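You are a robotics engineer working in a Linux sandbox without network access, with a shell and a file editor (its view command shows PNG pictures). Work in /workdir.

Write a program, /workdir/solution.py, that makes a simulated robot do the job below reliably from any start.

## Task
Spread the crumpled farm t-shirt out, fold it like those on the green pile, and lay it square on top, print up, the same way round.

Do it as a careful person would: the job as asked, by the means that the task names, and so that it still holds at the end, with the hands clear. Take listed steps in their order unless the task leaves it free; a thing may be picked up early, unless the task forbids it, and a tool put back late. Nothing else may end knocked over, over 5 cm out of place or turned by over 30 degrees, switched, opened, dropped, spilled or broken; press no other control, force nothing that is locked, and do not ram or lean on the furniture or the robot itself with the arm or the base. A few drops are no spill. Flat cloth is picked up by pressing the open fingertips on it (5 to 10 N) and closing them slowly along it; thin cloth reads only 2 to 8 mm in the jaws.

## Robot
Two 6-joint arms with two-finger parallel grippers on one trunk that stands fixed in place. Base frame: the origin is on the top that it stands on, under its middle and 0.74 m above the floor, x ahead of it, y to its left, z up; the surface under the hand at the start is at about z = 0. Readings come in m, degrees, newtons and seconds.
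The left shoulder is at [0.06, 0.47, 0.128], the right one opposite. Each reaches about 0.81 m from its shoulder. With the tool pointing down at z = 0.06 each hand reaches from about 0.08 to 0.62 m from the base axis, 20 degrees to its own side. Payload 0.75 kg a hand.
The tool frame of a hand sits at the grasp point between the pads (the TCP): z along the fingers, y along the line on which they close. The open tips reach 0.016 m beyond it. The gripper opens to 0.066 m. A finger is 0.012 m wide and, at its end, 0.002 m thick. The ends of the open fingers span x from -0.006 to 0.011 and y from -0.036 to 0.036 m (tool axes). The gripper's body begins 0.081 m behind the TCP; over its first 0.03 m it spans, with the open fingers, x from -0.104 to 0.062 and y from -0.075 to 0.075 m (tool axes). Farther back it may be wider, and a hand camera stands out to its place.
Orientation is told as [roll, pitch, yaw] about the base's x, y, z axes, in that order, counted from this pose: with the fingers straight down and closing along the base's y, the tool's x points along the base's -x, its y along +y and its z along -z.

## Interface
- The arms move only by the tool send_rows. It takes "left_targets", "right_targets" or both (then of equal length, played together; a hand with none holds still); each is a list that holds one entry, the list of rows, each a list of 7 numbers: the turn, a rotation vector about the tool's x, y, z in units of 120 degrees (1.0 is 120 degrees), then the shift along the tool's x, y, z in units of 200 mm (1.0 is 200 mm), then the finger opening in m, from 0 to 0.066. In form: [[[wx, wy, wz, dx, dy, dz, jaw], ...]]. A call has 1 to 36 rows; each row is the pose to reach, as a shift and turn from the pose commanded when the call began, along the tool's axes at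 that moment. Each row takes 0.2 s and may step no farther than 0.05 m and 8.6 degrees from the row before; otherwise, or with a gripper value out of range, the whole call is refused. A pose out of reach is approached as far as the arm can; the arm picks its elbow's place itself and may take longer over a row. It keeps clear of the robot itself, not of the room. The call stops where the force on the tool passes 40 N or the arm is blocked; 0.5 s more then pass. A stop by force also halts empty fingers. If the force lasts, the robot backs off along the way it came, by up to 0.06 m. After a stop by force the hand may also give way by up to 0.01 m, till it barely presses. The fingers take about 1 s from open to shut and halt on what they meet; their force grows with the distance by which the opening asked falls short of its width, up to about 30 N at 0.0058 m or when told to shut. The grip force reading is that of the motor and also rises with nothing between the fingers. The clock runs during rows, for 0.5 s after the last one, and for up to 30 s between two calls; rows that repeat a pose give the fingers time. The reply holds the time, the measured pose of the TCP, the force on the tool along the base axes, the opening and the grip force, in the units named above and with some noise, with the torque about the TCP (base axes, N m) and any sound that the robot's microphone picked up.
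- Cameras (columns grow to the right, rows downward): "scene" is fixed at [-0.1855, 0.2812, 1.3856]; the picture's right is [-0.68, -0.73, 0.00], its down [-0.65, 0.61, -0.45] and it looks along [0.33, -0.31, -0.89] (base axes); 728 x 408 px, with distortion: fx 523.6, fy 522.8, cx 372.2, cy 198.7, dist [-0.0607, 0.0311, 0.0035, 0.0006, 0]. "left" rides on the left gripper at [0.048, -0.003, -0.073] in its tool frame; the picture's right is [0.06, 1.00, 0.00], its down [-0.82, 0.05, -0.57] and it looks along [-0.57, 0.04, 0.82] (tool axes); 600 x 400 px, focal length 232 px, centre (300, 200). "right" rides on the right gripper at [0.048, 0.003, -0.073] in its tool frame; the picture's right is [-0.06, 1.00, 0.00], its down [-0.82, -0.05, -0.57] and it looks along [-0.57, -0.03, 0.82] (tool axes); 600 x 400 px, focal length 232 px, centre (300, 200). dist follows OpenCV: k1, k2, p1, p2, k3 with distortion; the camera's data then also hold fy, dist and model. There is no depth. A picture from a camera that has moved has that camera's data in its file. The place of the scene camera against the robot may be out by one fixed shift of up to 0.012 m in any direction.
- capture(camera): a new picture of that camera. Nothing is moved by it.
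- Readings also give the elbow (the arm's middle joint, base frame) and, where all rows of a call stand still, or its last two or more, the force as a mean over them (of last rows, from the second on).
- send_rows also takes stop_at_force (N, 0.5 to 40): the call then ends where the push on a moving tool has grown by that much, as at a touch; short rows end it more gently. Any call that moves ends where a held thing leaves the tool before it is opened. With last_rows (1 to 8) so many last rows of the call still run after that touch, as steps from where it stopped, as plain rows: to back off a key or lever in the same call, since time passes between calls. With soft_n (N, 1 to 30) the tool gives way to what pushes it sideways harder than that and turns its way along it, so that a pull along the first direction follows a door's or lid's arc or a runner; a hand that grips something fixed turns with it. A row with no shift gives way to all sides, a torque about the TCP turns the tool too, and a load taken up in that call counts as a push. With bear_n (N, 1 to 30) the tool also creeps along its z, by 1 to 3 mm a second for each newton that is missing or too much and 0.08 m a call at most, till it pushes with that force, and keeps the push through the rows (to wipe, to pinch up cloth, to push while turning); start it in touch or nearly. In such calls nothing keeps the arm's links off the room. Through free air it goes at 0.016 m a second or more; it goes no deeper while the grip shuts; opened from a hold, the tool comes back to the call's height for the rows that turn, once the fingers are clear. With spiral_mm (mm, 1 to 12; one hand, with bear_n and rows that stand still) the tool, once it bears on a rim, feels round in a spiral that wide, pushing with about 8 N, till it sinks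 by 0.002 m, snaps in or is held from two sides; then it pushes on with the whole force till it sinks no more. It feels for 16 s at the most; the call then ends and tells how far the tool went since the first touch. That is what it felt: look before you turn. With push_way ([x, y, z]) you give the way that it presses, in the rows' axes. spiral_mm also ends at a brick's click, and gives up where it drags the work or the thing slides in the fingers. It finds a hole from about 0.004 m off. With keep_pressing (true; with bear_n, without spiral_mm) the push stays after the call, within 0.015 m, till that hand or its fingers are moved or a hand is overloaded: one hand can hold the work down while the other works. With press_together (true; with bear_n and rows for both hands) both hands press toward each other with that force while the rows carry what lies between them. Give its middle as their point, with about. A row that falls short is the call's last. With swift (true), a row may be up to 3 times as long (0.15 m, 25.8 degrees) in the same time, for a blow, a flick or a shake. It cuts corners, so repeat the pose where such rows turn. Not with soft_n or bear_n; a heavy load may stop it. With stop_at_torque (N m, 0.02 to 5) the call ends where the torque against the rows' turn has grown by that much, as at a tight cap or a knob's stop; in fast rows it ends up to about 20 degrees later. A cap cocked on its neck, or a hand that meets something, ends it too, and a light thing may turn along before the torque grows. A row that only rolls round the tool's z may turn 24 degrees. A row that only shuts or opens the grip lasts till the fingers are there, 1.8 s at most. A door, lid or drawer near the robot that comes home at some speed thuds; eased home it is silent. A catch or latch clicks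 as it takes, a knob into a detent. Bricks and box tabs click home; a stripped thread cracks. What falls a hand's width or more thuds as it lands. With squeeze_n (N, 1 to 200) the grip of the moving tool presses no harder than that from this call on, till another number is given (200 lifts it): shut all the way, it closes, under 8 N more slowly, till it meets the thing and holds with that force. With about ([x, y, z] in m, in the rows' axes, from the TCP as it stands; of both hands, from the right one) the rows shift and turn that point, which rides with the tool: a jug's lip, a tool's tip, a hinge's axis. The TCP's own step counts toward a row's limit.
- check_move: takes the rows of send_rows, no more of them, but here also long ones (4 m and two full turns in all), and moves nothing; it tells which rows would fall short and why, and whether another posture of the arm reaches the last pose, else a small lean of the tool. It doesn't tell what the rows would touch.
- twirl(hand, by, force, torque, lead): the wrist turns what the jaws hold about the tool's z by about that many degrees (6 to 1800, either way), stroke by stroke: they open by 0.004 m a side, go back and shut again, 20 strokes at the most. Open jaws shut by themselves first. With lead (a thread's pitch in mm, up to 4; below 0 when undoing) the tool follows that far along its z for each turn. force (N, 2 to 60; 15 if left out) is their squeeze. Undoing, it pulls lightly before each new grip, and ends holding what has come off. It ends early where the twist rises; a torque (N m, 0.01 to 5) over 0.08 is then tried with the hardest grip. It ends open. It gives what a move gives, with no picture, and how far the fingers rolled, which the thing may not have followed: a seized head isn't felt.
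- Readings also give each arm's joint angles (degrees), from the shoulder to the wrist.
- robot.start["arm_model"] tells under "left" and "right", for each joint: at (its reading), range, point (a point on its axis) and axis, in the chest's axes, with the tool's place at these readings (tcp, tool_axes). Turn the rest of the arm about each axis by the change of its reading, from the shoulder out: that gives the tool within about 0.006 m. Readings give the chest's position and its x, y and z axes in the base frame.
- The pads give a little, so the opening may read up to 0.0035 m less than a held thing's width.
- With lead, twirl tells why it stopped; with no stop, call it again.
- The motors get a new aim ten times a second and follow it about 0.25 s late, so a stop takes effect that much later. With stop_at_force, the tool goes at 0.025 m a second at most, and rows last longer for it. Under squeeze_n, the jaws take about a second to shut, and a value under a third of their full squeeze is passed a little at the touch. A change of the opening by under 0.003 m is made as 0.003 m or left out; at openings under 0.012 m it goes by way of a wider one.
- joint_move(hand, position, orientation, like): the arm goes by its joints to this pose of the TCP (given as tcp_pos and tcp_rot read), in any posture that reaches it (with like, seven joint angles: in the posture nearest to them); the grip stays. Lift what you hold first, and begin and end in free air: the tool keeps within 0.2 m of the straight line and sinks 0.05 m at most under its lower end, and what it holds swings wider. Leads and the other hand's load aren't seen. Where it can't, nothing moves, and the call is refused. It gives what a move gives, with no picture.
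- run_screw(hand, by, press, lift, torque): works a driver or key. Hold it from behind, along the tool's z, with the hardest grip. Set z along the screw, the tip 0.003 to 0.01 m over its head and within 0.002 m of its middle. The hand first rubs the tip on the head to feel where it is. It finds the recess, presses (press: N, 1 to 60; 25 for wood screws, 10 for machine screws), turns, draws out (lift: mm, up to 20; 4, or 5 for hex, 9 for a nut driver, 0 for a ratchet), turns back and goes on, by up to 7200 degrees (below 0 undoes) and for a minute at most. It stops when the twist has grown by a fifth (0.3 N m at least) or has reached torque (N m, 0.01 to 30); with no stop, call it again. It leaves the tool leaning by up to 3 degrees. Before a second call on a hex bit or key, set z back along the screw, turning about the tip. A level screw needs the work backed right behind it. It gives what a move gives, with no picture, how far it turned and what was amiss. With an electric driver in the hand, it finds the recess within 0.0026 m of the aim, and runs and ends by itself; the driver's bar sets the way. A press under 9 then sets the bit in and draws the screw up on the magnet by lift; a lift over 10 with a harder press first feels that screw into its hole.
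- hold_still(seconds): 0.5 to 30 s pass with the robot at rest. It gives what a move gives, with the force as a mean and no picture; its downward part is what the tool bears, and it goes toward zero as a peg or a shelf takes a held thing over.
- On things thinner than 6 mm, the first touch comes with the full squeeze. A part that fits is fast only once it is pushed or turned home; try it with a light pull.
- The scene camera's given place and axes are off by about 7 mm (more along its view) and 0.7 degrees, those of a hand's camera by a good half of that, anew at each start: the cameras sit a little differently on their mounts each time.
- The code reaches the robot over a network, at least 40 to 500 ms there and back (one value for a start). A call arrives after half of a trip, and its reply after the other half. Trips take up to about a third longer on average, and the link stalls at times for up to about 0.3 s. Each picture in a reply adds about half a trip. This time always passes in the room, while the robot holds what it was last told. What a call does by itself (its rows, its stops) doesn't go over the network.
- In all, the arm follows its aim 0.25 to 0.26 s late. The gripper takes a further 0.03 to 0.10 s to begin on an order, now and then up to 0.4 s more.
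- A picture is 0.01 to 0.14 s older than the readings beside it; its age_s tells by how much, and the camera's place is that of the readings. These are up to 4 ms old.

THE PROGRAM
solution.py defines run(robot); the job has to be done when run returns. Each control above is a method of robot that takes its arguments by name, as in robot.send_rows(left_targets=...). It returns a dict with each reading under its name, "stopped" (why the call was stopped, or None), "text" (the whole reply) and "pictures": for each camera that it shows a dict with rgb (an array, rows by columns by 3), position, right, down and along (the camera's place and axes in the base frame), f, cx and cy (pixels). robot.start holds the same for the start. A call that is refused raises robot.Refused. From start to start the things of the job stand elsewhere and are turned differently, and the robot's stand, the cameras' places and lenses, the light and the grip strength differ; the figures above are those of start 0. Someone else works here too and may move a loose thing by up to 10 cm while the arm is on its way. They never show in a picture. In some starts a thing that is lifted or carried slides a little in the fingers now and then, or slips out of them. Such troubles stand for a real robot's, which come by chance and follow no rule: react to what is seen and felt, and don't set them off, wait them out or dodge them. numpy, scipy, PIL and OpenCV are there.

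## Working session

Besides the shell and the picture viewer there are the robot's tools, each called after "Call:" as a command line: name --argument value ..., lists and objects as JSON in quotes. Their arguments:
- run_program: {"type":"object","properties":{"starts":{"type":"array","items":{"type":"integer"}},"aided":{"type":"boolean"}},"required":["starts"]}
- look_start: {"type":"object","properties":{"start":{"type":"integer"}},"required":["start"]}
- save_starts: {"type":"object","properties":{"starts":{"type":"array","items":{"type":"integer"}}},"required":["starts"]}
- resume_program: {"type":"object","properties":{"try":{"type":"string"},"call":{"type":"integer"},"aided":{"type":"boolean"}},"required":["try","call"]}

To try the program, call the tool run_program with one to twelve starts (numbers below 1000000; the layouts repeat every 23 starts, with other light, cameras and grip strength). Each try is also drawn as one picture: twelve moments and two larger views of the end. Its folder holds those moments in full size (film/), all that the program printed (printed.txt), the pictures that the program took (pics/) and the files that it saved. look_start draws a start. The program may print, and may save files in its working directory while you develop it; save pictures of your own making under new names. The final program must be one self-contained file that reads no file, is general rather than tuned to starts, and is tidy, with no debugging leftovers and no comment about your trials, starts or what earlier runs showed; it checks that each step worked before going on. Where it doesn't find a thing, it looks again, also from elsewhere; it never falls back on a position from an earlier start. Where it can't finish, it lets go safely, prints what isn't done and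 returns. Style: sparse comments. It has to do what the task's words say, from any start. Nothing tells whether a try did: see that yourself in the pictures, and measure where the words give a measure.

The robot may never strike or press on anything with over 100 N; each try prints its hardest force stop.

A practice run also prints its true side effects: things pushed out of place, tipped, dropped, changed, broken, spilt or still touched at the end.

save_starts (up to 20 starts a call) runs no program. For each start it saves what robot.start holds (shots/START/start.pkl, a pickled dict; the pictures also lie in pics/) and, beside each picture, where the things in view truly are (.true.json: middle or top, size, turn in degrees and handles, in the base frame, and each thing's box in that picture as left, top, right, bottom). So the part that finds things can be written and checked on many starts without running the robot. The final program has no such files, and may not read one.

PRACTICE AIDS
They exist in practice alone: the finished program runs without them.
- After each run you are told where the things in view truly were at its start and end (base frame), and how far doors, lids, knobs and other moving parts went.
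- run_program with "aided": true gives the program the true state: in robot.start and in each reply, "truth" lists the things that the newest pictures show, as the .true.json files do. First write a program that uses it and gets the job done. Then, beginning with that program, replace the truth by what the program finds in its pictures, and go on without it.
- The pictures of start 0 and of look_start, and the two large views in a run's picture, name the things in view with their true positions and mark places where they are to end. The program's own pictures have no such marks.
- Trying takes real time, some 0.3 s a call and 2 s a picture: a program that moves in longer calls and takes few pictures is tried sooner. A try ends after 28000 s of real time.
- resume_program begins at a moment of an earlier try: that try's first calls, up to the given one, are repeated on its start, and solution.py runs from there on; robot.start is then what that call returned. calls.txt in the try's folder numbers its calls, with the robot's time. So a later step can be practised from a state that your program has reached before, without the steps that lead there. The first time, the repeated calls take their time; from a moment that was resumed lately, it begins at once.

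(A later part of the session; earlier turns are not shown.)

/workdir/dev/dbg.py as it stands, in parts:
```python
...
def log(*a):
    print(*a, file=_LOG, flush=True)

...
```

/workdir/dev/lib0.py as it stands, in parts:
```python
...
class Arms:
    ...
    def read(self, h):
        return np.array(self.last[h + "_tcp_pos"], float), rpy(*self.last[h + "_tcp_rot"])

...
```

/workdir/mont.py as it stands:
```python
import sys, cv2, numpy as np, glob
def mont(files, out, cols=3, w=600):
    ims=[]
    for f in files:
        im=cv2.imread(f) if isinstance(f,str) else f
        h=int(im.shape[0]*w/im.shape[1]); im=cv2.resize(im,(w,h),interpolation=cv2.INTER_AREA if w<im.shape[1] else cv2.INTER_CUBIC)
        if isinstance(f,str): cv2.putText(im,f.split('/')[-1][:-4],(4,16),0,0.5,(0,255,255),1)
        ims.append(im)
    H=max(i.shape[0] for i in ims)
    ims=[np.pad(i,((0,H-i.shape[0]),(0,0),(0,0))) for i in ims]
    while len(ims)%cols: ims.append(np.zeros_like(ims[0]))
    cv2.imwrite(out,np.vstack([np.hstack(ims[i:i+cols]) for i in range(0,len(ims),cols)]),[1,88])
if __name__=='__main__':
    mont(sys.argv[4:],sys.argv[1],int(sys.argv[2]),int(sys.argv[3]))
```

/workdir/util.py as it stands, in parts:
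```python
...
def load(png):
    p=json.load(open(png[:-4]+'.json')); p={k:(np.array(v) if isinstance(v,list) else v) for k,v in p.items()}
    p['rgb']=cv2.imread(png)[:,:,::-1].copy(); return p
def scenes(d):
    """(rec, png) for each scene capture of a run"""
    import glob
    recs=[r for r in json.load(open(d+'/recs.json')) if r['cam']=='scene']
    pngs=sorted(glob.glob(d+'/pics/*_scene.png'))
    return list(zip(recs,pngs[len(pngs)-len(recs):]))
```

Call:
run_program --starts '[7,8,11,12,14,16,18,19,20,21,22,1]' --aided true

```text
start 7: the program ran to its end; ended at 247 s after 134 calls; force stops 3, the hardest at 49 N; side effects: none; picture: runs/018_start7/film.png
truly, at the start (base frame, m): green farm t-shirt middle [0.219, 0.185, 0.036], its own corners (two of the hem, then the upper outer ends) [[0.194, 0.168, 0.002], [0.227, 0.213, 0.002], [0.229, 0.273, 0.001], [0.251, 0.134, 0.001]], the middle of its top edge [0.22, 0.229, 0.056], 18% lying open; castings tin middle [0.552, -0.46, 0.37], turned -82.0 degrees; castings tin middle [0.544, -0.388, 0.37], turned -83.0 degrees; castings tin middle [0.551, -0.316, 0.37], turned -94.0 degrees; castings tin middle [0.545, -0.244, 0.37], turned -99.0 degrees; worm tea bottle middle [0.548, 0.14, 0.395], turned -90.0 degrees; castings tin middle [0.551, -0.172, 0.37], turned -91.0 degrees; folded green t-shirt middle [0.153, -0.233, 0.031], turned -89.0 degrees; folded green t-shirt middle [0.151, -0.23, 0.01], turned -91.0 degrees; worm tea bottle middle [0.549, 0.08, 0.395], turned -99.0 degrees; worm tea bottle middle [0.546, -0.1, 0.395], turned -82.0 degrees
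truly, at the end (base frame, m): green farm t-shirt middle [0.315, 0.167, 0.009], its own corners (two of the hem, then the upper outer ends) [[0.53, 0.163, 0.019], [0.528, 0.073, 0.006], [0.194, 0.173, 0.019], [0.244, 0.366, 0.002]], the middle of its top edge [0.117, 0.139, 0.002], 55% lying open; castings tin middle [0.552, -0.46, 0.37], turned -82.0 degrees; castings tin middle [0.544, -0.388, 0.37], turned -83.0 degrees; folded green t-shirt middle [0.153, -0.233, 0.031], turned -89.0 degrees; folded green t-shirt middle [0.151, -0.23, 0.01], turned -91.0 degrees; castings tin middle [0.551, -0.316, 0.37], turned -94.0 degrees; castings tin middle [0.545, -0.244, 0.37], turned -99.0 degrees; castings tin middle [0.551, -0.172, 0.37], turned -91.0 degrees

start 8: the program ran to its end; ended at 299 s after 147 calls; force stops 0; side effects: none; picture: runs/018_start8/film.png
truly, at the start (base frame, m): green farm t-shirt middle [0.15, 0.112, 0.036], its own corners (two of the hem, then the upper outer ends) [[0.125, 0.096, 0.002], [0.158, 0.14, 0.002], [0.161, 0.2, 0.001], [0.182, 0.061, 0.001]], the middle of its top edge [0.152, 0.156, 0.056], 17% lying open; worm tea bottle middle [0.548, 0.14, 0.395], turned -90.0 degrees; worm tea bottle middle [0.549, 0.08, 0.395], turned -99.0 degrees; folded green t-shirt middle [0.153, -0.233, 0.031], turned -89.0 degrees; folded green t-shirt middle [0.151, -0.23, 0.01], turned -91.0 degrees; worm tea bottle middle [0.547, 0.02, 0.395], turned -95.0 degrees; worm tea bottle middle [0.546, -0.1, 0.395], turned -82.0 degrees
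truly, at the end (base frame, m): green farm t-shirt middle [0.157, -0.229, 0.062], its own corners (two of the hem, then the upper outer ends) [[0.189, -0.146, 0.066], [0.215, -0.314, 0.053], [0.161, -0.186, 0.079], [0.161, -0.298, 0.069]], the middle of its top edge [0.249, -0.232, 0.044], 20% lying open; folded green t-shirt middle [0.153, -0.233, 0.031], turned -89.0 degrees; folded green t-shirt middle [0.151, -0.23, 0.01], turned -91.0 degrees

start 11: the program ran to its end; ended at 338 s after 165 calls; force stops 0; side effects: none; picture: runs/018_start11/film.png
truly, at the start (base frame, m): green farm t-shirt middle [0.226, 0.226, 0.036], its own corners (two of the hem, then the upper outer ends) [[0.204, 0.206, 0.002], [0.229, 0.255, 0.002], [0.222, 0.314, 0.001], [0.266, 0.18, 0.001]], the middle of its top edge [0.221, 0.269, 0.056], 17% lying open; castings tin middle [0.552, -0.46, 0.37], turned -82.0 degrees; castings tin middle [0.544, -0.388, 0.37], turned -83.0 degrees; castings tin middle [0.551, -0.316, 0.37], turned -94.0 degrees; castings tin middle [0.545, -0.244, 0.37], turned -99.0 degrees; castings tin middle [0.551, -0.172, 0.37], turned -91.0 degrees; folded green t-shirt middle [0.153, -0.233, 0.031], turned -89.0 degrees; folded green t-shirt middle [0.151, -0.23, 0.01], turned -91.0 degrees; worm tea bottle middle [0.546, -0.1, 0.395], turned -82.0 degrees
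truly, at the end (base frame, m): green farm t-shirt middle [0.137, -0.177, 0.05], its own corners (two of the hem, then the upper outer ends) [[0.204, -0.176, 0.06], [0.208, -0.286, 0.064], [0.183, -0.126, 0.03], [0.095, -0.105, 0.029]], the middle of its top edge [0.127, -0.044, 0.002], 27% lying open; folded green t-shirt middle [0.153, -0.233, 0.031], turned -89.0 degrees; castings tin middle [0.552, -0.46, 0.37], turned -82.0 degrees; castings tin middle [0.544, -0.388, 0.37], turned -83.0 degrees; folded green t-shirt middle [0.151, -0.23, 0.01], turned -91.0 degrees; castings tin middle [0.551, -0.316, 0.37], turned -94.0 degrees; castings tin middle [0.545, -0.244, 0.37], turned -99.0 degrees; castings tin middle [0.551, -0.172, 0.37], turned -91.0 degrees

start 12: the program ran to its end; ended at 475 s after 194 calls; force stops 0; side effects: none; picture: runs/018_start12/film.png
truly, at the start (base frame, m): green farm t-shirt middle [0.166, 0.166, 0.036], its own corners (two of the hem, then the upper outer ends) [[0.16, 0.137, 0.002], [0.152, 0.192, 0.002], [0.111, 0.236, 0.001], [0.225, 0.153, 0.001]], the middle of its top edge [0.136, 0.198, 0.056], 17% lying open; castings tin middle [0.552, -0.46, 0.37], turned -82.0 degrees; castings tin middle [0.544, -0.388, 0.37], turned -83.0 degrees; castings tin middle [0.551, -0.316, 0.37], turned -94.0 degrees; castings tin middle [0.545, -0.244, 0.37], turned -99.0 degrees; castings tin middle [0.551, -0.172, 0.37], turned -91.0 degrees; worm tea bottle middle [0.548, 0.14, 0.395], turned -90.0 degrees; folded green t-shirt middle [0.153, -0.233, 0.031], turned -89.0 degrees; folded green t-shirt middle [0.151, -0.23, 0.01], turned -91.0 degrees; worm tea bottle middle [0.546, -0.1, 0.395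], turned -82.0 degrees; worm tea bottle middle [0.549, 0.08, 0.395], turned -99.0 degrees
truly, at the end (base frame, m): green farm t-shirt middle [0.141, -0.242, 0.054], its own corners (two of the hem, then the upper outer ends) [[0.23, -0.214, 0.069], [0.234, -0.321, 0.047], [0.179, -0.242, 0.046], [0.154, -0.257, 0.047]], the middle of its top edge [0.248, -0.236, 0.06], 29% lying open; castings tin middle [0.544, -0.388, 0.37], turned -83.0 degrees; castings tin middle [0.552, -0.46, 0.37], turned -82.0 degrees; folded green t-shirt middle [0.153, -0.233, 0.031], turned -89.0 degrees; folded green t-shirt middle [0.151, -0.23, 0.01], turned -91.0 degrees; castings tin middle [0.551, -0.316, 0.37], turned -94.0 degrees; castings tin middle [0.545, -0.244, 0.37], turned -99.0 degrees; castings tin middle [0.551, -0.172, 0.37], turned -91.0 degrees

start 14: the program ran to its end; ended at 438 s after 191 calls; force stops 0; side effects: none; picture: runs/018_start14/film.png
truly, at the start (base frame, m): green farm t-shirt middle [0.229, 0.176, 0.036], its own corners (two of the hem, then the upper outer ends) [[0.21, 0.153, 0.002], [0.229, 0.205, 0.002], [0.216, 0.263, 0.001], [0.274, 0.135, 0.001]], the middle of its top edge [0.219, 0.218, 0.056], 17% lying open; castings tin middle [0.552, -0.46, 0.37], turned -82.0 degrees; castings tin middle [0.544, -0.388, 0.37], turned -83.0 degrees; castings tin middle [0.551, -0.316, 0.37], turned -94.0 degrees; castings tin middle [0.545, -0.244, 0.37], turned -99.0 degrees; worm tea bottle middle [0.548, 0.14, 0.395], turned -90.0 degrees; castings tin middle [0.551, -0.172, 0.37], turned -91.0 degrees; worm tea bottle middle [0.549, 0.08, 0.395], turned -99.0 degrees; folded green t-shirt middle [0.153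, -0.233, 0.031], turned -89.0 degrees; folded green t-shirt middle [0.151, -0.23, 0.01], turned -91.0 degrees; worm tea bottle middle [0.547, 0.02, 0.395], turned -95.0 degrees; worm tea bottle middle [0.546, -0.1, 0.395], turned -82.0 degrees
truly, at the end (base frame, m): green farm t-shirt middle [0.164, -0.218, 0.06], its own corners (two of the hem, then the upper outer ends) [[0.187, -0.196, 0.07], [0.198, -0.286, 0.068], [0.165, -0.204, 0.057], [0.165, -0.255, 0.063]], the middle of its top edge [0.255, -0.238, 0.067], 21% lying open; castings tin middle [0.552, -0.46, 0.37], turned -82.0 degrees; castings tin middle [0.544, -0.388, 0.37], turned -83.0 degrees; folded green t-shirt middle [0.153, -0.233, 0.031], turned -89.0 degrees; castings tin middle [0.551, -0.316, 0.37], turned -94.0 degrees; folded green t-shirt middle [0.151, -0.23, 0.01], turned -91.0 degrees; castings tin middle [0.545, -0.244, 0.37], turned -99.0 degrees; castings tin middle [0.551, -0.172, 0.37], turned -91.0 degrees

start 16: the program ran to its end; ended at 358 s after 178 calls; force stops 0; side effects: none; picture: runs/018_start16/film.png
truly, at the start (base frame, m): green farm t-shirt middle [0.208, 0.131, 0.036], its own corners (two of the hem, then the upper outer ends) [[0.189, 0.108, 0.002], [0.208, 0.16, 0.002], [0.193, 0.218, 0.001], [0.254, 0.091, 0.001]], the middle of its top edge [0.197, 0.173, 0.056], 17% lying open; castings tin middle [0.551, -0.316, 0.37], turned -94.0 degrees; castings tin middle [0.545, -0.244, 0.37], turned -99.0 degrees; worm tea bottle middle [0.548, 0.14, 0.395], turned -90.0 degrees; castings tin middle [0.551, -0.172, 0.37], turned -91.0 degrees; folded green t-shirt middle [0.153, -0.233, 0.031], turned -89.0 degrees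; worm tea bottle middle [0.549, 0.08, 0.395], turned -99.0 degrees; folded green t-shirt middle [0.151, -0.23, 0.01], turned -91.0 degrees; worm tea bottle middle [0.546, -0.1, 0.395], turned -82.0 degrees; worm tea bottle middle [0.547, 0.02, 0.395], turned -95.0 degrees
truly, at the end (base frame, m): green farm t-shirt middle [0.148, -0.225, 0.061], its own corners (two of the hem, then the upper outer ends) [[0.195, -0.193, 0.057], [0.233, -0.31, 0.052], [0.163, -0.203, 0.067], [0.175, -0.265, 0.064]], the middle of its top edge [0.228, -0.212, 0.043], 23% lying open; folded green t-shirt middle [0.153, -0.233, 0.031], turned -89.0 degrees; folded green t-shirt middle [0.151, -0.23, 0.01], turned -91.0 degrees; castings tin middle [0.551, -0.316, 0.37], turned -94.0 degrees; castings tin middle [0.545, -0.244, 0.37], turned -99.0 degrees; castings tin middle [0.551, -0.172, 0.37], turned -91.0 degrees

start 18: the program ran to its end; ended at 358 s after 157 calls; force stops 0; side effects: none; picture: runs/018_start18/film.png
truly, at the start (base frame, m): green farm t-shirt middle [0.266, 0.244, 0.036], its own corners (two of the hem, then the upper outer ends) [[0.252, 0.217, 0.002], [0.259, 0.272, 0.002], [0.232, 0.326, 0.001], [0.319, 0.215, 0.001]], the middle of its top edge [0.246, 0.283, 0.056], 17% lying open; folded green t-shirt middle [0.203, -0.233, 0.031], turned -89.0 degrees; folded green t-shirt middle [0.201, -0.23, 0.01], turned -91.0 degrees; worm tea bottle middle [0.598, 0.14, 0.395], turned -90.0 degrees
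truly, at the end (base frame, m): green farm t-shirt middle [0.205, -0.229, 0.061], its own corners (two of the hem, then the upper outer ends) [[0.247, -0.118, 0.044], [0.243, -0.299, 0.061], [0.211, -0.211, 0.062], [0.254, -0.243, 0.044]], the middle of its top edge [0.274, -0.228, 0.066], 23% lying open; folded green t-shirt middle [0.203, -0.233, 0.031], turned -89.0 degrees; folded green t-shirt middle [0.201, -0.23, 0.01], turned -91.0 degrees

start 19: the program ran to its end; ended at 481 s after 205 calls; force stops 0; side effects: none; picture: runs/018_start19/film.png
truly, at the start (base frame, m): green farm t-shirt middle [0.145, 0.22, 0.036], its own corners (two of the hem, then the upper outer ends) [[0.134, 0.192, 0.002], [0.135, 0.248, 0.002], [0.103, 0.298, 0.001], [0.201, 0.197, 0.001]], the middle of its top edge [0.121, 0.257, 0.056], 17% lying open; worm tea bottle middle [0.548, 0.14, 0.395], turned -90.0 degrees; castings tin middle [0.545, -0.244, 0.37], turned -99.0 degrees; worm tea bottle middle [0.549, 0.08, 0.395], turned -99.0 degrees; castings tin middle [0.551, -0.172, 0.37], turned -91.0 degrees; worm tea bottle middle [0.547, 0.02, 0.395], turned -95.0 degrees; folded green t-shirt middle [0.153, -0.233, 0.031], turned -89.0 degrees; folded green t-shirt middle [0.151, -0.23, 0.01], turned -91.0 degrees
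truly, at the end (base frame, m): green farm t-shirt middle [0.132, -0.229, 0.054], its own corners (two of the hem, then the upper outer ends) [[0.218, -0.144, 0.045], [0.189, -0.343, 0.011], [0.17, -0.211, 0.058], [0.128, -0.234, 0.046]], the middle of its top edge [0.254, -0.249, 0.043], 30% lying open; folded green t-shirt middle [0.151, -0.233, 0.031], turned -89.0 degrees; folded green t-shirt middle [0.151, -0.23, 0.01], turned -91.0 degrees; castings tin middle [0.545, -0.244, 0.37], turned -99.0 degrees; castings tin middle [0.551, -0.172, 0.37], turned -91.0 degrees

start 20: the program ran to its end; ended at 335 s after 146 calls; force stops 0; side effects: none; picture: runs/018_start20/film.png
truly, at the start (base frame, m): green farm t-shirt middle [0.255, 0.212, 0.036], its own corners (two of the hem, then the upper outer ends) [[0.234, 0.19, 0.002], [0.256, 0.24, 0.002], [0.245, 0.299, 0.001], [0.298, 0.169, 0.001]], the middle of its top edge [0.246, 0.254, 0.056], 17% lying open; folded green t-shirt middle [0.203, -0.233, 0.031], turned -89.0 degrees; folded green t-shirt middle [0.201, -0.23, 0.01], turned -91.0 degrees; worm tea bottle middle [0.598, 0.14, 0.395], turned -90.0 degrees; castings tin middle [0.601, -0.172, 0.37], turned -91.0 degrees; worm tea bottle middle [0.599, 0.08, 0.395], turned -99.0 degrees
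truly, at the end (base frame, m): green farm t-shirt middle [0.205, -0.23, 0.062], its own corners (two of the hem, then the upper outer ends) [[0.2, -0.19, 0.079], [0.251, -0.302, 0.07], [0.217, -0.2, 0.077], [0.233, -0.279, 0.054]], the middle of its top edge [0.293, -0.224, 0.045], 21% lying open; folded green t-shirt middle [0.203, -0.233, 0.031], turned -89.0 degrees; folded green t-shirt middle [0.201, -0.23, 0.01], turned -91.0 degrees; castings tin middle [0.601, -0.172, 0.37], turned -91.0 degrees

start 21: the program ran to its end; ended at 357 s after 164 calls; force stops 1, the hardest at 48 N; side effects: none; picture: runs/018_start21/film.png
truly, at the start (base frame, m): green farm t-shirt middle [0.233, 0.218, 0.036], its own corners (two of the hem, then the upper outer ends) [[0.216, 0.193, 0.002], [0.231, 0.246, 0.002], [0.212, 0.303, 0.001], [0.282, 0.181, 0.001]], the middle of its top edge [0.219, 0.259, 0.056], 17% lying open; castings tin middle [0.551, -0.316, 0.37], turned -94.0 degrees; castings tin middle [0.545, -0.244, 0.37], turned -99.0 degrees; worm tea bottle middle [0.548, 0.14, 0.395], turned -90.0 degrees; castings tin middle [0.551, -0.172, 0.37], turned -91.0 degrees; folded green t-shirt middle [0.153, -0.233, 0.031], turned -89.0 degrees; folded green t-shirt middle [0.151, -0.23, 0.01], turned -91.0 degrees; worm tea bottle middle [0.549, 0.08, 0.395], turned -99.0 degrees
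truly, at the end (base frame, m): green farm t-shirt middle [0.194, 0.163, 0.016], its own corners (two of the hem, then the upper outer ends) [[0.134, 0.192, 0.015], [0.117, 0.108, 0.013], [0.157, 0.172, 0.018], [0.131, 0.135, 0.017]], the middle of its top edge [0.074, 0.158, 0.002], 26% lying open; folded green t-shirt middle [0.153, -0.233, 0.031], turned -89.0 degrees; castings tin middle [0.551, -0.316, 0.37], turned -94.0 degrees; folded green t-shirt middle [0.151, -0.23, 0.01], turned -91.0 degrees; castings tin middle [0.545, -0.244, 0.37], turned -99.0 degrees; castings tin middle [0.551, -0.172, 0.37], turned -91.0 degrees

start 22: the program ran to its end; ended at 388 s after 163 calls; force stops 0; side effects: none; picture: runs/018_start22/film.png
truly, at the start (base frame, m): green farm t-shirt middle [0.269, 0.183, 0.036], its own corners (two of the hem, then the upper outer ends) [[0.248, 0.162, 0.002], [0.272, 0.212, 0.002], [0.263, 0.271, 0.001], [0.311, 0.139, 0.001]], the middle of its top edge [0.262, 0.226, 0.056], 17% lying open; folded green t-shirt middle [0.203, -0.233, 0.031], turned -89.0 degrees; folded green t-shirt middle [0.201, -0.23, 0.01], turned -91.0 degrees; worm tea bottle middle [0.598, 0.14, 0.395], turned -90.0 degrees
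truly, at the end (base frame, m): green farm t-shirt middle [0.199, -0.21, 0.062], its own corners (two of the hem, then the upper outer ends) [[0.214, -0.184, 0.049], [0.245, -0.257, 0.065], [0.202, -0.163, 0.076], [0.238, -0.209, 0.055]], the middle of its top edge [0.295, -0.215, 0.043], 21% lying open; folded green t-shirt middle [0.203, -0.233, 0.031], turned -89.0 degrees; folded green t-shirt middle [0.201, -0.23, 0.01], turned -91.0 degrees

start 1: the program ran to its end; ended at 341 s after 177 calls; force stops 0; side effects: none; picture: runs/018_start1/film.png
truly, at the start (base frame, m): green farm t-shirt middle [0.152, 0.222, 0.036], its own corners (two of the hem, then the upper outer ends) [[0.139, 0.194, 0.002], [0.144, 0.249, 0.002], [0.115, 0.302, 0.001], [0.206, 0.195, 0.001]], the middle of its top edge [0.131, 0.26, 0.056], 17% lying open; castings tin middle [0.552, -0.46, 0.37], turned -82.0 degrees; castings tin middle [0.544, -0.388, 0.37], turned -83.0 degrees; castings tin middle [0.551, -0.316, 0.37], turned -94.0 degrees; castings tin middle [0.545, -0.244, 0.37], turned -99.0 degrees; castings tin middle [0.551, -0.172, 0.37], turned -91.0 degrees; worm tea bottle middle [0.547, 0.02, 0.395], turned -95.0 degrees; folded green t-shirt middle [0.153, -0.233, 0.031], turned -89.0 degrees; folded green t-shirt middle [0.151, -0.23, 0.01], turned -91.0 degrees; worm tea bottle middle [0.55, -0.04, 0.395], turned -84.0 degrees; worm tea bottle middle [0.546, -0.1, 0.395], turned -82.0 degrees
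truly, at the end (base frame, m): green farm t-shirt middle [0.149, -0.234, 0.059], its own corners (two of the hem, then the upper outer ends) [[0.239, -0.249, 0.056], [0.202, -0.294, 0.059], [0.185, -0.178, 0.05], [0.216, -0.258, 0.059]], the middle of its top edge [0.264, -0.242, 0.042], 24% lying open; castings tin middle [0.544, -0.388, 0.37], turned -83.0 degrees; castings tin middle [0.552, -0.46, 0.37], turned -82.0 degrees; folded green t-shirt middle [0.151, -0.23, 0.031], turned -90.0 degrees; castings tin middle [0.551, -0.316, 0.37], turned -94.0 degrees; folded green t-shirt middle [0.149, -0.228, 0.01], turned -92.0 degrees; castings tin middle [0.545, -0.244, 0.37], turned -99.0 degrees; castings tin middle [0.551, -0.172, 0.37], turned -91.0 degrees
```

```bash
cd /workdir; cat > res.py <<'E'
# res.py RUN out starts... : strip, packet, laid, done per start
import sys,glob,cv2,numpy as np,re
run,out=sys.argv[1:3]; cols=[]
for s in sys.argv[3:]:
    d=f'runs/{run}_start{s}'; col=[]
    v=re.search(r'variant \d+ (.*)',open(d+'/log.txt').read()); v=re.sub(r"'\w+': |[{}']",'',v[1]) if v else ''
    pk=(330,650,290,590) if glob.glob(f'{d}/s*_over.jpg') else (50,370,290,590)
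    for n,i,(r0,r1,c0,c1) in (('strip',-1,(110,630,290,590)),('packet',-1,pk),('laid2',0,(340,660,640,940)),('done',-1,(340,660,640,940))):
        f=sorted(glob.glob(f'{d}/s*_{n}.jpg'))
        im=cv2.imread(f[i])[r0:r1,c0:c1].copy() if f else np.zeros((r1-r0,c1-c0,3),np.uint8)
        col.append(im)
    im=np.vstack(col); cv2.putText(im,s+' '+v,(3,14),0,0.5,(0,0,160),1); cols.append(im)
im=np.hstack(cols); f=min(1,1800/im.shape[1]); cv2.imwrite(out,cv2.resize(im,None,fx=f,fy=f,interpolation=cv2.INTER_AREA))
E
python3 res.py 018 v/a.jpg 8 11 14 16 18 20;  python3 res.py 018 v/b.jpg 21 22 7 12 19 1; for s in 7 8 11 12 14 16 18 19 20 21 22 1; do echo "== $s"; grep -E "HELD|SEEN [0-9d]|trouble|stop=[^N]" runs/018_start$s/log.txt | cut -c1-230 | sed 's/array//g'; done
```

```text
== 7
#92 send_rows t=179.8 wall=1045 stop=stopped in row 5 (left hand): the force on the tool passed its limit at 43 N (the readings are from after the stop); the commanded pose is now the measured one ['bear_n', 'push_way', 'squeeze_n
trouble stopped in row 5 (left hand): the force on the tool passed its limit at 43 N (the readings are from after the stop); the commanded pose is now the measured one
#93 send_rows t=180.9 wall=1051 stop=stopped in row 1 (left hand): the force on the tool passed its limit at 49 N (the readings are from after the stop); the commanded pose is now the measured one [] | l p=[0.2245, 0.3643, 0.0172]
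#113 send_rows t=216.5 wall=1158 stop=stopped in row 5 (left hand): the force on the tool passed its limit at 40 N (the readings are from after the stop); the commanded pose is now the measured one ['bear_n', 'push_way', 'squeeze_
trouble stopped in row 5 (left hand): the force on the tool passed its limit at 40 N (the readings are from after the stop); the commanded pose is now the measured one
trouble the right hand fell short
== 8
   HELD 0.166 0.117 {'left': -1, 'right': -13}
   SEEN 0 [-0.016 -0.017  9.   ] 0.77 aim [0. 0. 0.] [([-0.004, -0.004,  0.003]), ([-0.001,  0.   , -0.002])]
   SEEN 1 [-0.     0.001  0.   ] 0.81 aim [ 0.016  0.017 -9.   ] [([-0.004, -0.003,  0.002]), ([-0.001, -0.   , -0.002])]
   SEEN done [-0.002 -0.004 -3.   ] 0.77
== 11
#58 send_rows t=120.9 wall=779 stop=stopped in row 3 (right hand): the held thing left the tool; the commanded pose is now the measured one [] | l p=[0.2176, 0.2256, 0.1022] r=[-1.0, 0.1, -171.9] F=[0.2, 0.0, -3.1] w=0.0024 g=20.3
trouble stopped in row 3 (right hand): the held thing left the tool; the commanded pose is now the measured one
   HELD 0.174 0.139 {'left': -1, 'right': 0}
   SEEN 0 [ 0.001  0.036 -3.   ] 0.44 aim [0. 0. 0.] [([-0.007, -0.006, -0.   ]), ([ 0.001, -0.002,  0.005])]
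   SEEN done [-0.025 -0.035  7.   ] 0.36
== 12
   SEEN done [-0.007  0.006 -3.   ] 0.93 hold [0.006 0.003 5.   ] [([0., 0.]), ([-4., -0.])]
== 14
   HELD 0.175 0.123 {'left': 0, 'right': -16}
   SEEN 0 [ -0.008   0.005 -11.   ] 0.81 aim [0. 0. 0.] [([-0.001, -0.001,  0.004]), ([-0.003, -0.002, -0.002])]
   SEEN 1 [-0.004 -0.005 -5.   ] 0.7 aim [ 0.008 -0.005 11.   ] [([-0.001, -0.   ,  0.003]), ([-0.003, -0.001, -0.003])]
   SEEN 2 [-0.004 -0.004 -7.   ] 0.73 aim [ 0.011  0.001 16.   ] [([-0.002, -0.001,  0.003]), ([-0.003, -0.002, -0.003])]
   SEEN done [-0.006 -0.002 -7.   ] 0.7
== 16
   HELD 0.173 0.122 {'left': 0, 'right': 0}
   SEEN 0 [  0.024   0.014 -18.   ] 0.83 aim [0. 0. 0.] [([-0.004,  0.003,  0.003]), ([ 0.001, -0.003, -0.002])]
   SEEN 1 [ 0.005  0.003 -7.   ] 0.81 aim [-0.02  -0.014 12.   ] [([-0.004,  0.003,  0.003]), ([ 0.001, -0.002, -0.   ])]
   SEEN 2 [0.003 0.017 6.   ] 0.72 aim [-0.024 -0.018 19.   ] [([-0.004,  0.003,  0.005]), ([-0.002, -0.002,  0.001])]
   SEEN done [0.002 0.007 3.   ] 0.74
== 18
   HELD 0.175 0.123 {'left': -1, 'right': -19}
   SEEN 0 [-0.002 -0.    -4.   ] 0.87 aim [0. 0. 0.] [([-0.005, -0.004,  0.004]), ([ 0.   , -0.001, -0.003])]
   SEEN 1 [-0.    -0.005 -2.   ] 0.82 aim [0.002 0.    4.   ] [([-0.004, -0.005,  0.003]), ([ 0.   , -0.001, -0.003])]
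   SEEN done [-0.002 -0.003 -2.   ] 0.81
== 19
   SEEN done [-0.002  0.003  3.   ] 0.9 hold [-0.012 -0.017  4.   ] [([0., 0.]), ([0., 0.])]
== 20
   HELD 0.178 0.106 {'left': -1, 'right': -9}
   SEEN 0 [  0.013  -0.002 -11.   ] 0.84 aim [0. 0. 0.] [([-0.006, -0.003,  0.001]), ([-0.004, -0.001, -0.004])]
   SEEN 1 [0.    0.007 0.   ] 0.88 aim [-0.013  0.002 11.   ] [([-0.01 , -0.002,  0.001]), ([-0.003, -0.001, -0.004])]
   SEEN done [-0.002  0.006 -1.   ] 0.9
== 21
#159 send_rows t=341.1 wall=1828 stop=stopped in row 9 (left hand): the force on the tool passed its limit at 48 N (the readings are from after the stop); the commanded pose is now the measured one ['bear_n', 'push_way', 'squeeze_
trouble stopped in row 9 (left hand): the force on the tool passed its limit at 48 N (the readings are from after the stop); the commanded pose is now the measured one
== 22
   HELD 0.178 0.109 {'left': -1, 'right': -13}
   SEEN 0 [0.018 0.002 2.   ] 0.74 aim [0. 0. 0.] [([-0.003,  0.003,  0.001]), ([-0.003,  0.004, -0.002])]
   SEEN 1 [-0.002  0.004  2.   ] 0.84 aim [-0.018 -0.002 -2.   ] [([-0.002,  0.003,  0.002]), ([-0.006,  0.003, -0.001])]
   SEEN done [-0.003  0.012  5.   ] 0.88
== 1
   SEEN done [ 0.005  0.007 -7.   ] 0.77 hold [  0.019   0.011 -10.   ] [([0., 0.]), ([-4., -0.])]
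```

View /workdir/v/a.jpg

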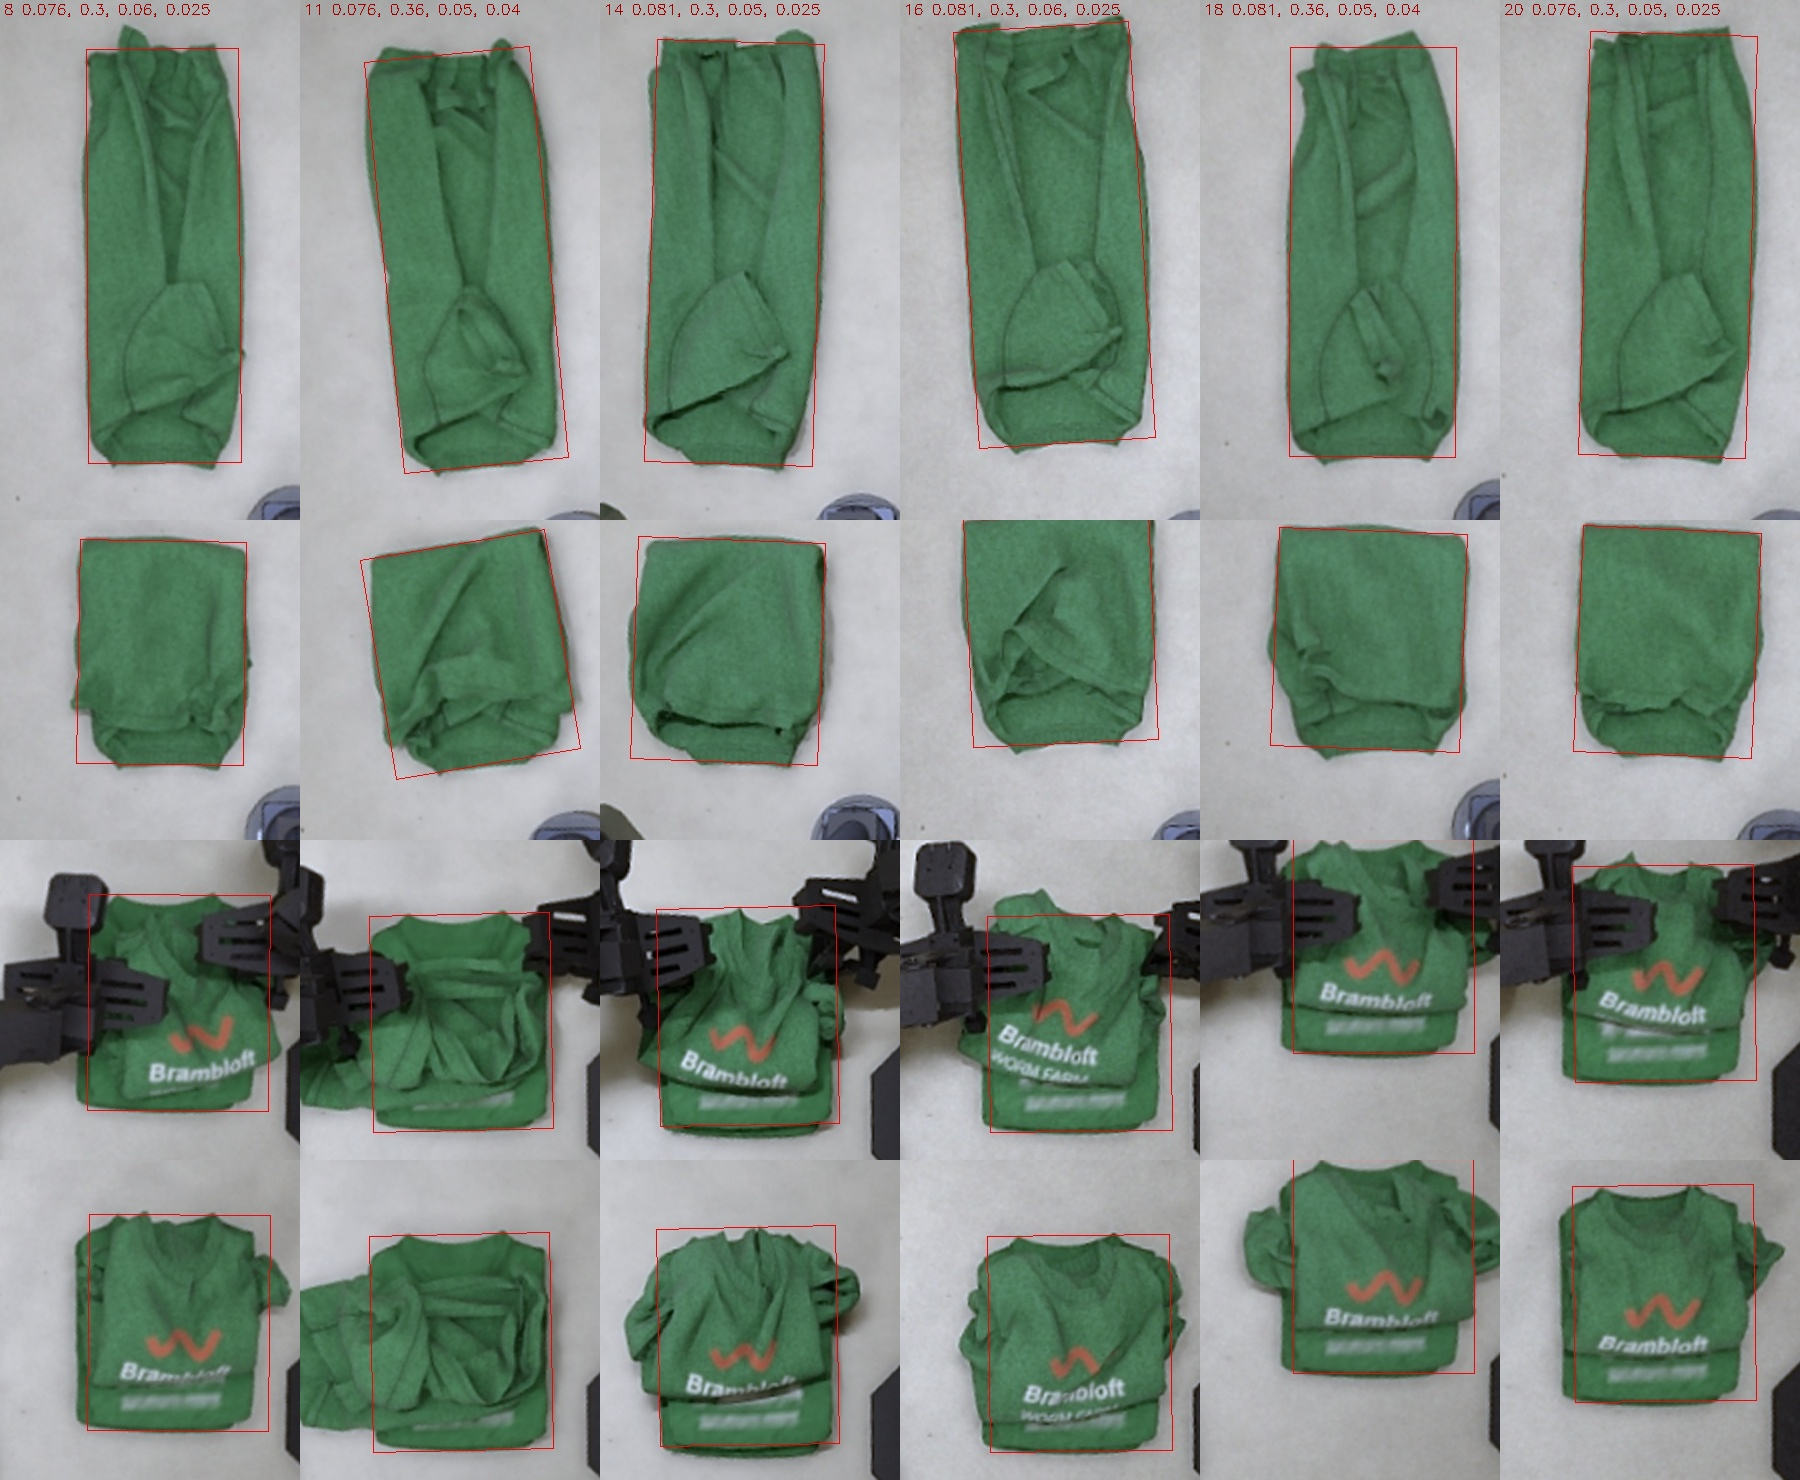

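View /workdir/v/b.jpg

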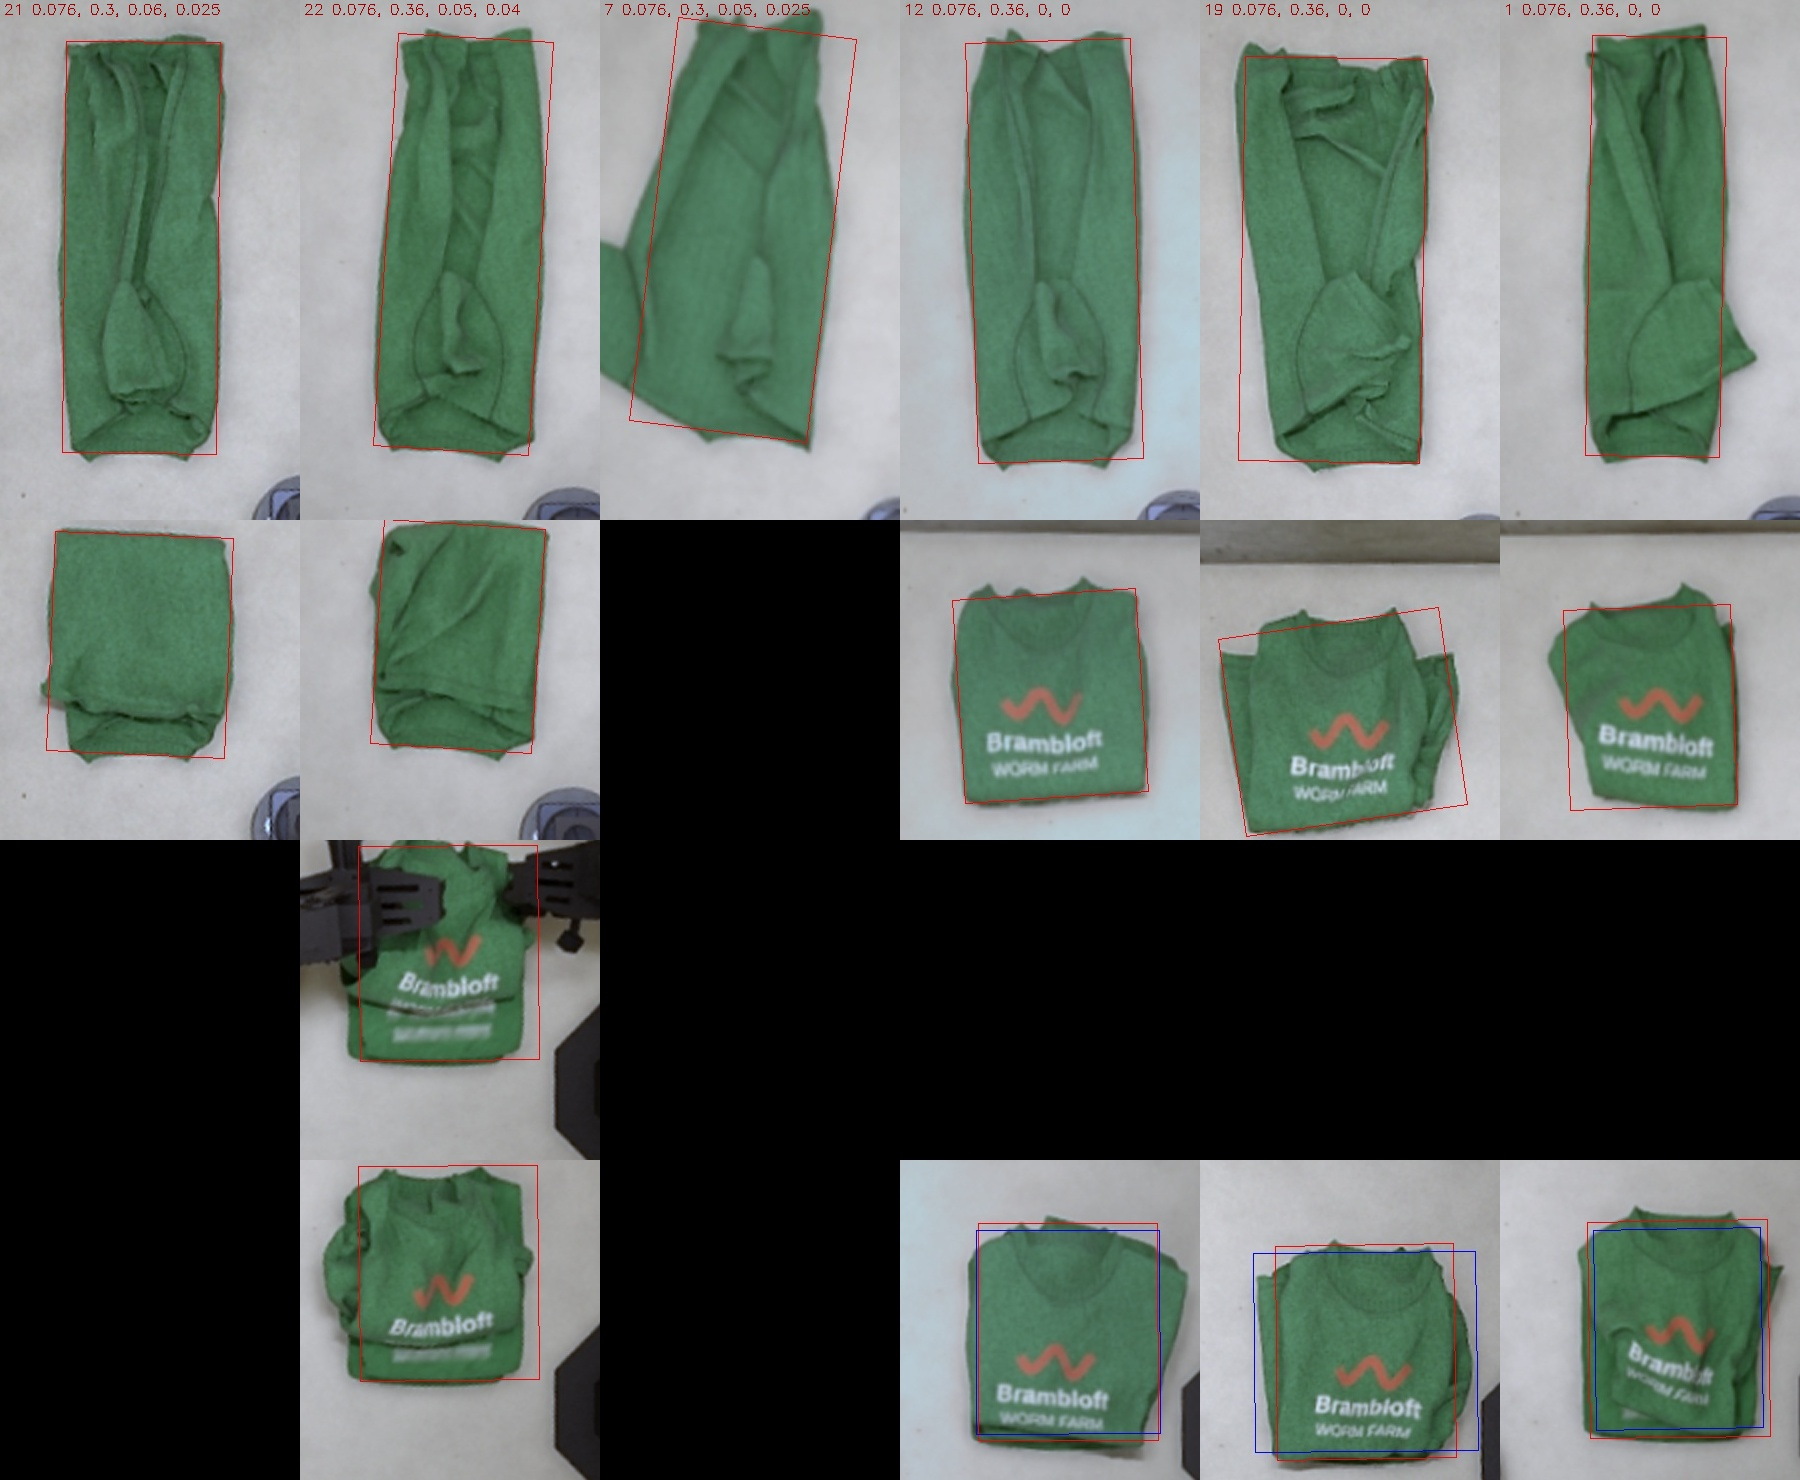

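```bash
cd /workdir
python3 - <<'E'
import util,cv2,numpy as np,re
from mont import mont
ims=[]
for st in (20,8):
    L=open(f'runs/018_start{st}/log.txt').read().split('\n')
    i=[k for k,l in enumerate(L) if 'HELD' in l][0]
    ns=[int(l.split()[0][1:]) for l in L[i:] if 'pic scene' in l][:3]
    P={r['n']:util.load(p) for r,p in util.scenes(f'/workdir/runs/018_start{st}')}
    for n in ns:
        im=P[n]['rgb'][40:300,230:560,::-1]; ims.append(cv2.resize(im,None,fx=1.9,fy=1.9,interpolation=cv2.INTER_CUBIC))
mont(ims,'v/a.jpg',3,620)
E
grep -nE "^#(8[89]|9[0-4]|11[0-3]) |grip left" runs/018_start7/log.txt | tail -22 | cut -c1-60,200-420 | head -0; sed -n '/^#87 /,/^#95 /p' runs/018_start7/log.txt | sed 's/stop=stopped.*measured one/STOP/' | cut -c1-210;  sed -n '/^#150 /,/^#160 /p' runs/018_start21/log.txt | sed 's/stop=stopped.*measured one/STOP/' | cut -c1-210; grep -B9 "the right hand fell short" runs/018_start7/log.txt | cut -c1-250
```

```text
#87 send_rows t=172.8 wall=1031 stop=None [] | l p=[0.2673, 0.5503, 0.19] r=[-0.3, 0.1, 19.6] F=[-4.0, -0.8, -2.7] w=0.0262 g=0.0 
#88 pic scene t=None ([[0.537, 0.287, 0.002], [0.53, 0.092, 0.031], [0.193, 0.173, 0.018], [0.231, 0.36, 0.002]], [0.115, 0.137, 0.002], 0.64, 0.042)
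   PROFILE fold_hem 1 [0.529 0.135] 177.4   55   64   79   82   82   78   74
   sleeve -1 [ 0.304 -0.204]
   grip left [0.234, 0.343, 0.018, -92.627, 0.0, 0.0, 0.0] 0.045
#89 send_rows t=176.7 wall=1035 stop=None [] | l p=[0.2323, 0.361, 0.0573] r=[0.7, 0.1, -92.2] F=[0.6, 0.6, 1.4] w=0.0321 g=0.0 
#90 pic left t=None ([[0.537, 0.287, 0.002], [0.53, 0.092, 0.031], [0.193, 0.173, 0.018], [0.231, 0.36, 0.002]], [0.115, 0.137, 0.002], 0.64, 0.042)
   sight left [-0.004  0.014] [0.012 0.006] 1.0 690.0
#91 send_rows t=178.0 wall=1037 stop=None [] | l p=[0.243, 0.3613, 0.0212] r=[0.6, 0.0, -92.7] F=[0.3, -1.6, 1.2] w=0.0321 g=0.0 
#92 send_rows t=179.8 wall=1045 STOP']
trouble stopped in row 5 (left hand): the force on the tool passed its limit at 43 N (the readings are from after the stop); the commanded pose is now the measured one
#93 send_rows t=180.9 wall=1051 STOP']
   still stopped in row 1 (left hand): the force on the tool passed its limit at 49 N (the readings are from after the stop); the commanded pose is now the measured one
#94 send_rows t=182.2 wall=1057 stop=None [] | l p=[0.2457, 0.35, 0.1029] r=[-4.1, 1.1, -93.7] F=[0.6, 0.2, -2.4] w=0.0403 g=0.1 | r p=[0.3363, -0.4631, 0.1964] r=[2.0, -4.7, 6.0] F=[-2.6, -0.2, -1.7] w=0.0399 
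#95 send_rows t=185.8 wall=1059 stop=None [] | l p=[0.2682, 0.5459, 0.1966] r=[-0.1, 0.9, 19.3] F=[-1.9, -1.7, -2.4] w=0.0403 g=0.2 ['stops so far: 2, the hardest at 49 N']
#150 send_rows t=324.4 wall=1730 stop=None [] | l p=[0.2217, 0.3913, 0.1445] r=[0.7, 0.3, -99.5] F=[1.7, -1.0, 2.1] w=0.0302 g=0.1 | r p=[0.1905, 0.0446, 0.1163] r=[-4.2, -7.7, 100.0] F=[-1.3, -6.0, -1.4] w=0.0
   grip right [0.153, 0.069, 0.018, 177.679, 10.847, 13.051, 0.0] 0.023
#151 send_rows t=327.4 wall=1732 stop=None [] | r p=[0.1412, 0.0673, 0.0671] r=[-11.0, -11.1, 178.4] F=[-0.4, -1.7, 1.3] w=0.0463 g=0.1 
#152 pic right t=None ([[0.135, 0.196, 0.015], [0.113, 0.106, 0.017], [0.158, 0.173, 0.017], [0.132, 0.136, 0.018]], [0.075, 0.163, 0.002], 0.26, 0.045)
   sight right [-0.021  0.003] [-0.008  0.   ] 0.99 1060.0
#153 send_rows t=328.9 wall=1736 stop=None [] | r p=[0.1272, 0.0694, 0.032] r=[-10.9, -11.4, 178.6] F=[0.0, 0.6, 2.5] w=0.0463 g=0.1 
#154 send_rows t=332.6 wall=1761 stop=None ['bear_n', 'push_way', 'squeeze_n'] | r p=[0.1288, 0.093, 0.0227] r=[-11.8, -11.3, 178.8] F=[-1.0, -3.0, 6.9] w=0.0026 g=32.9 
#155 send_rows t=334.0 wall=1772 stop=None [] | r p=[0.1304, 0.0904, 0.023] r=[-22.7, -15.1, -179.8] F=[2.3, 5.3, 5.7] w=0.0026 g=32.8 
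   grip left [0.16, 0.238, 0.018, -182.321, 11.066, -4.641, 0.0] 0.05
#156 send_rows t=337.2 wall=1795 stop=None [] | l p=[0.1453, 0.2481, 0.0707] r=[11.7, 0.9, 178.2] F=[0.6, 0.2, 1.1] w=0.0449 g=0.0 
#157 pic left t=None ([[0.134, 0.198, 0.015], [0.114, 0.112, 0.007], [0.157, 0.175, 0.018], [0.13, 0.139, 0.015]], [0.074, 0.164, 0.002], 0.25, 0.045)
   sight left [-0.016  0.006] [-0.018  0.01 ] 0.92 1313.0
#158 send_rows t=338.7 wall=1808 stop=None [] | l p=[0.1272, 0.2561, 0.0314] r=[11.8, 0.2, 177.9] F=[0.3, -0.1, 2.2] w=0.0449 g=0.1 
#159 send_rows t=341.1 wall=1828 STOP']
trouble stopped in row 9 (left hand): the force on the tool passed its limit at 48 N (the readings are from after the stop); the commanded pose is now the measured one
#160 send_rows t=342.5 wall=1841 stop=None [] | l p=[0.1271, 0.2602, 0.0206] r=[10.7, 0.1, 177.5] F=[-0.1, -0.4, 1.0] w=0.0401 g=0.1 | r p=[0.1311, 0.0937, 0.0299] r=[-23.9, -15.1, -179.6] F=[0.7, 1.2, 3.6] w=0
#124 send_rows t=232.8 wall=1187 stop=None ['bear_n', 'push_way', 'squeeze_n'] | r p=[0.5006, 0.0879, 0.0233] r=[14.5, -42.9, -4.2] F=[-1.8, 0.7, 11.5] w=0.0289 g=2.5 ['stops so far: 3, the hardest at 49 N']
   MISSED
#125 send_rows t=234.5 wall=1195 stop=None [] | r p=[0.5035, 0.0688, 0.0337] r=[10.6, -41.1, -1.8] F=[5.7, 10.8, -1.3] w=0.0381 g=0.0 ['stops so far: 3, the hardest at 49 N']
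#126 pic right t=None ([[0.53, 0.163, 0.019], [0.531, 0.077, 0.014], [0.194, 0.173, 0.019], [0.244, 0.366, 0.002]], [0.117, 0.139, 0.002], 0.55, 0.042)
   sight right [0.02  0.014] [ 0.016 -0.006] 0.87 1047.0
#127 send_rows t=235.6 wall=1202 stop=None [] | r p=[0.514, 0.0744, 0.0533] r=[12.6, -42.1, -3.1] F=[-6.1, -9.3, 4.2] w=0.0381 g=0.1 ['stops so far: 3, the hardest at 49 N']
#128 send_rows t=237.7 wall=1204 stop=None ['bear_n', 'push_way', 'squeeze_n'] | r p=[0.5162, 0.0773, 0.0604] r=[14.5, -43.0, -4.4] F=[-2.4, -2.8, 3.8] w=0.0281 g=0.0 ['stops so far: 3, the hardest at 49 N']
   MISSED
#129 send_rows t=239.3 wall=1211 stop=None [] | r p=[0.5147, 0.0447, 0.0267] r=[9.1, -41.4, -1.3] F=[6.1, 10.3, -1.1] w=0.0384 g=0.0 ['stops so far: 3, the hardest at 49 N']
trouble the right hand fell short
```

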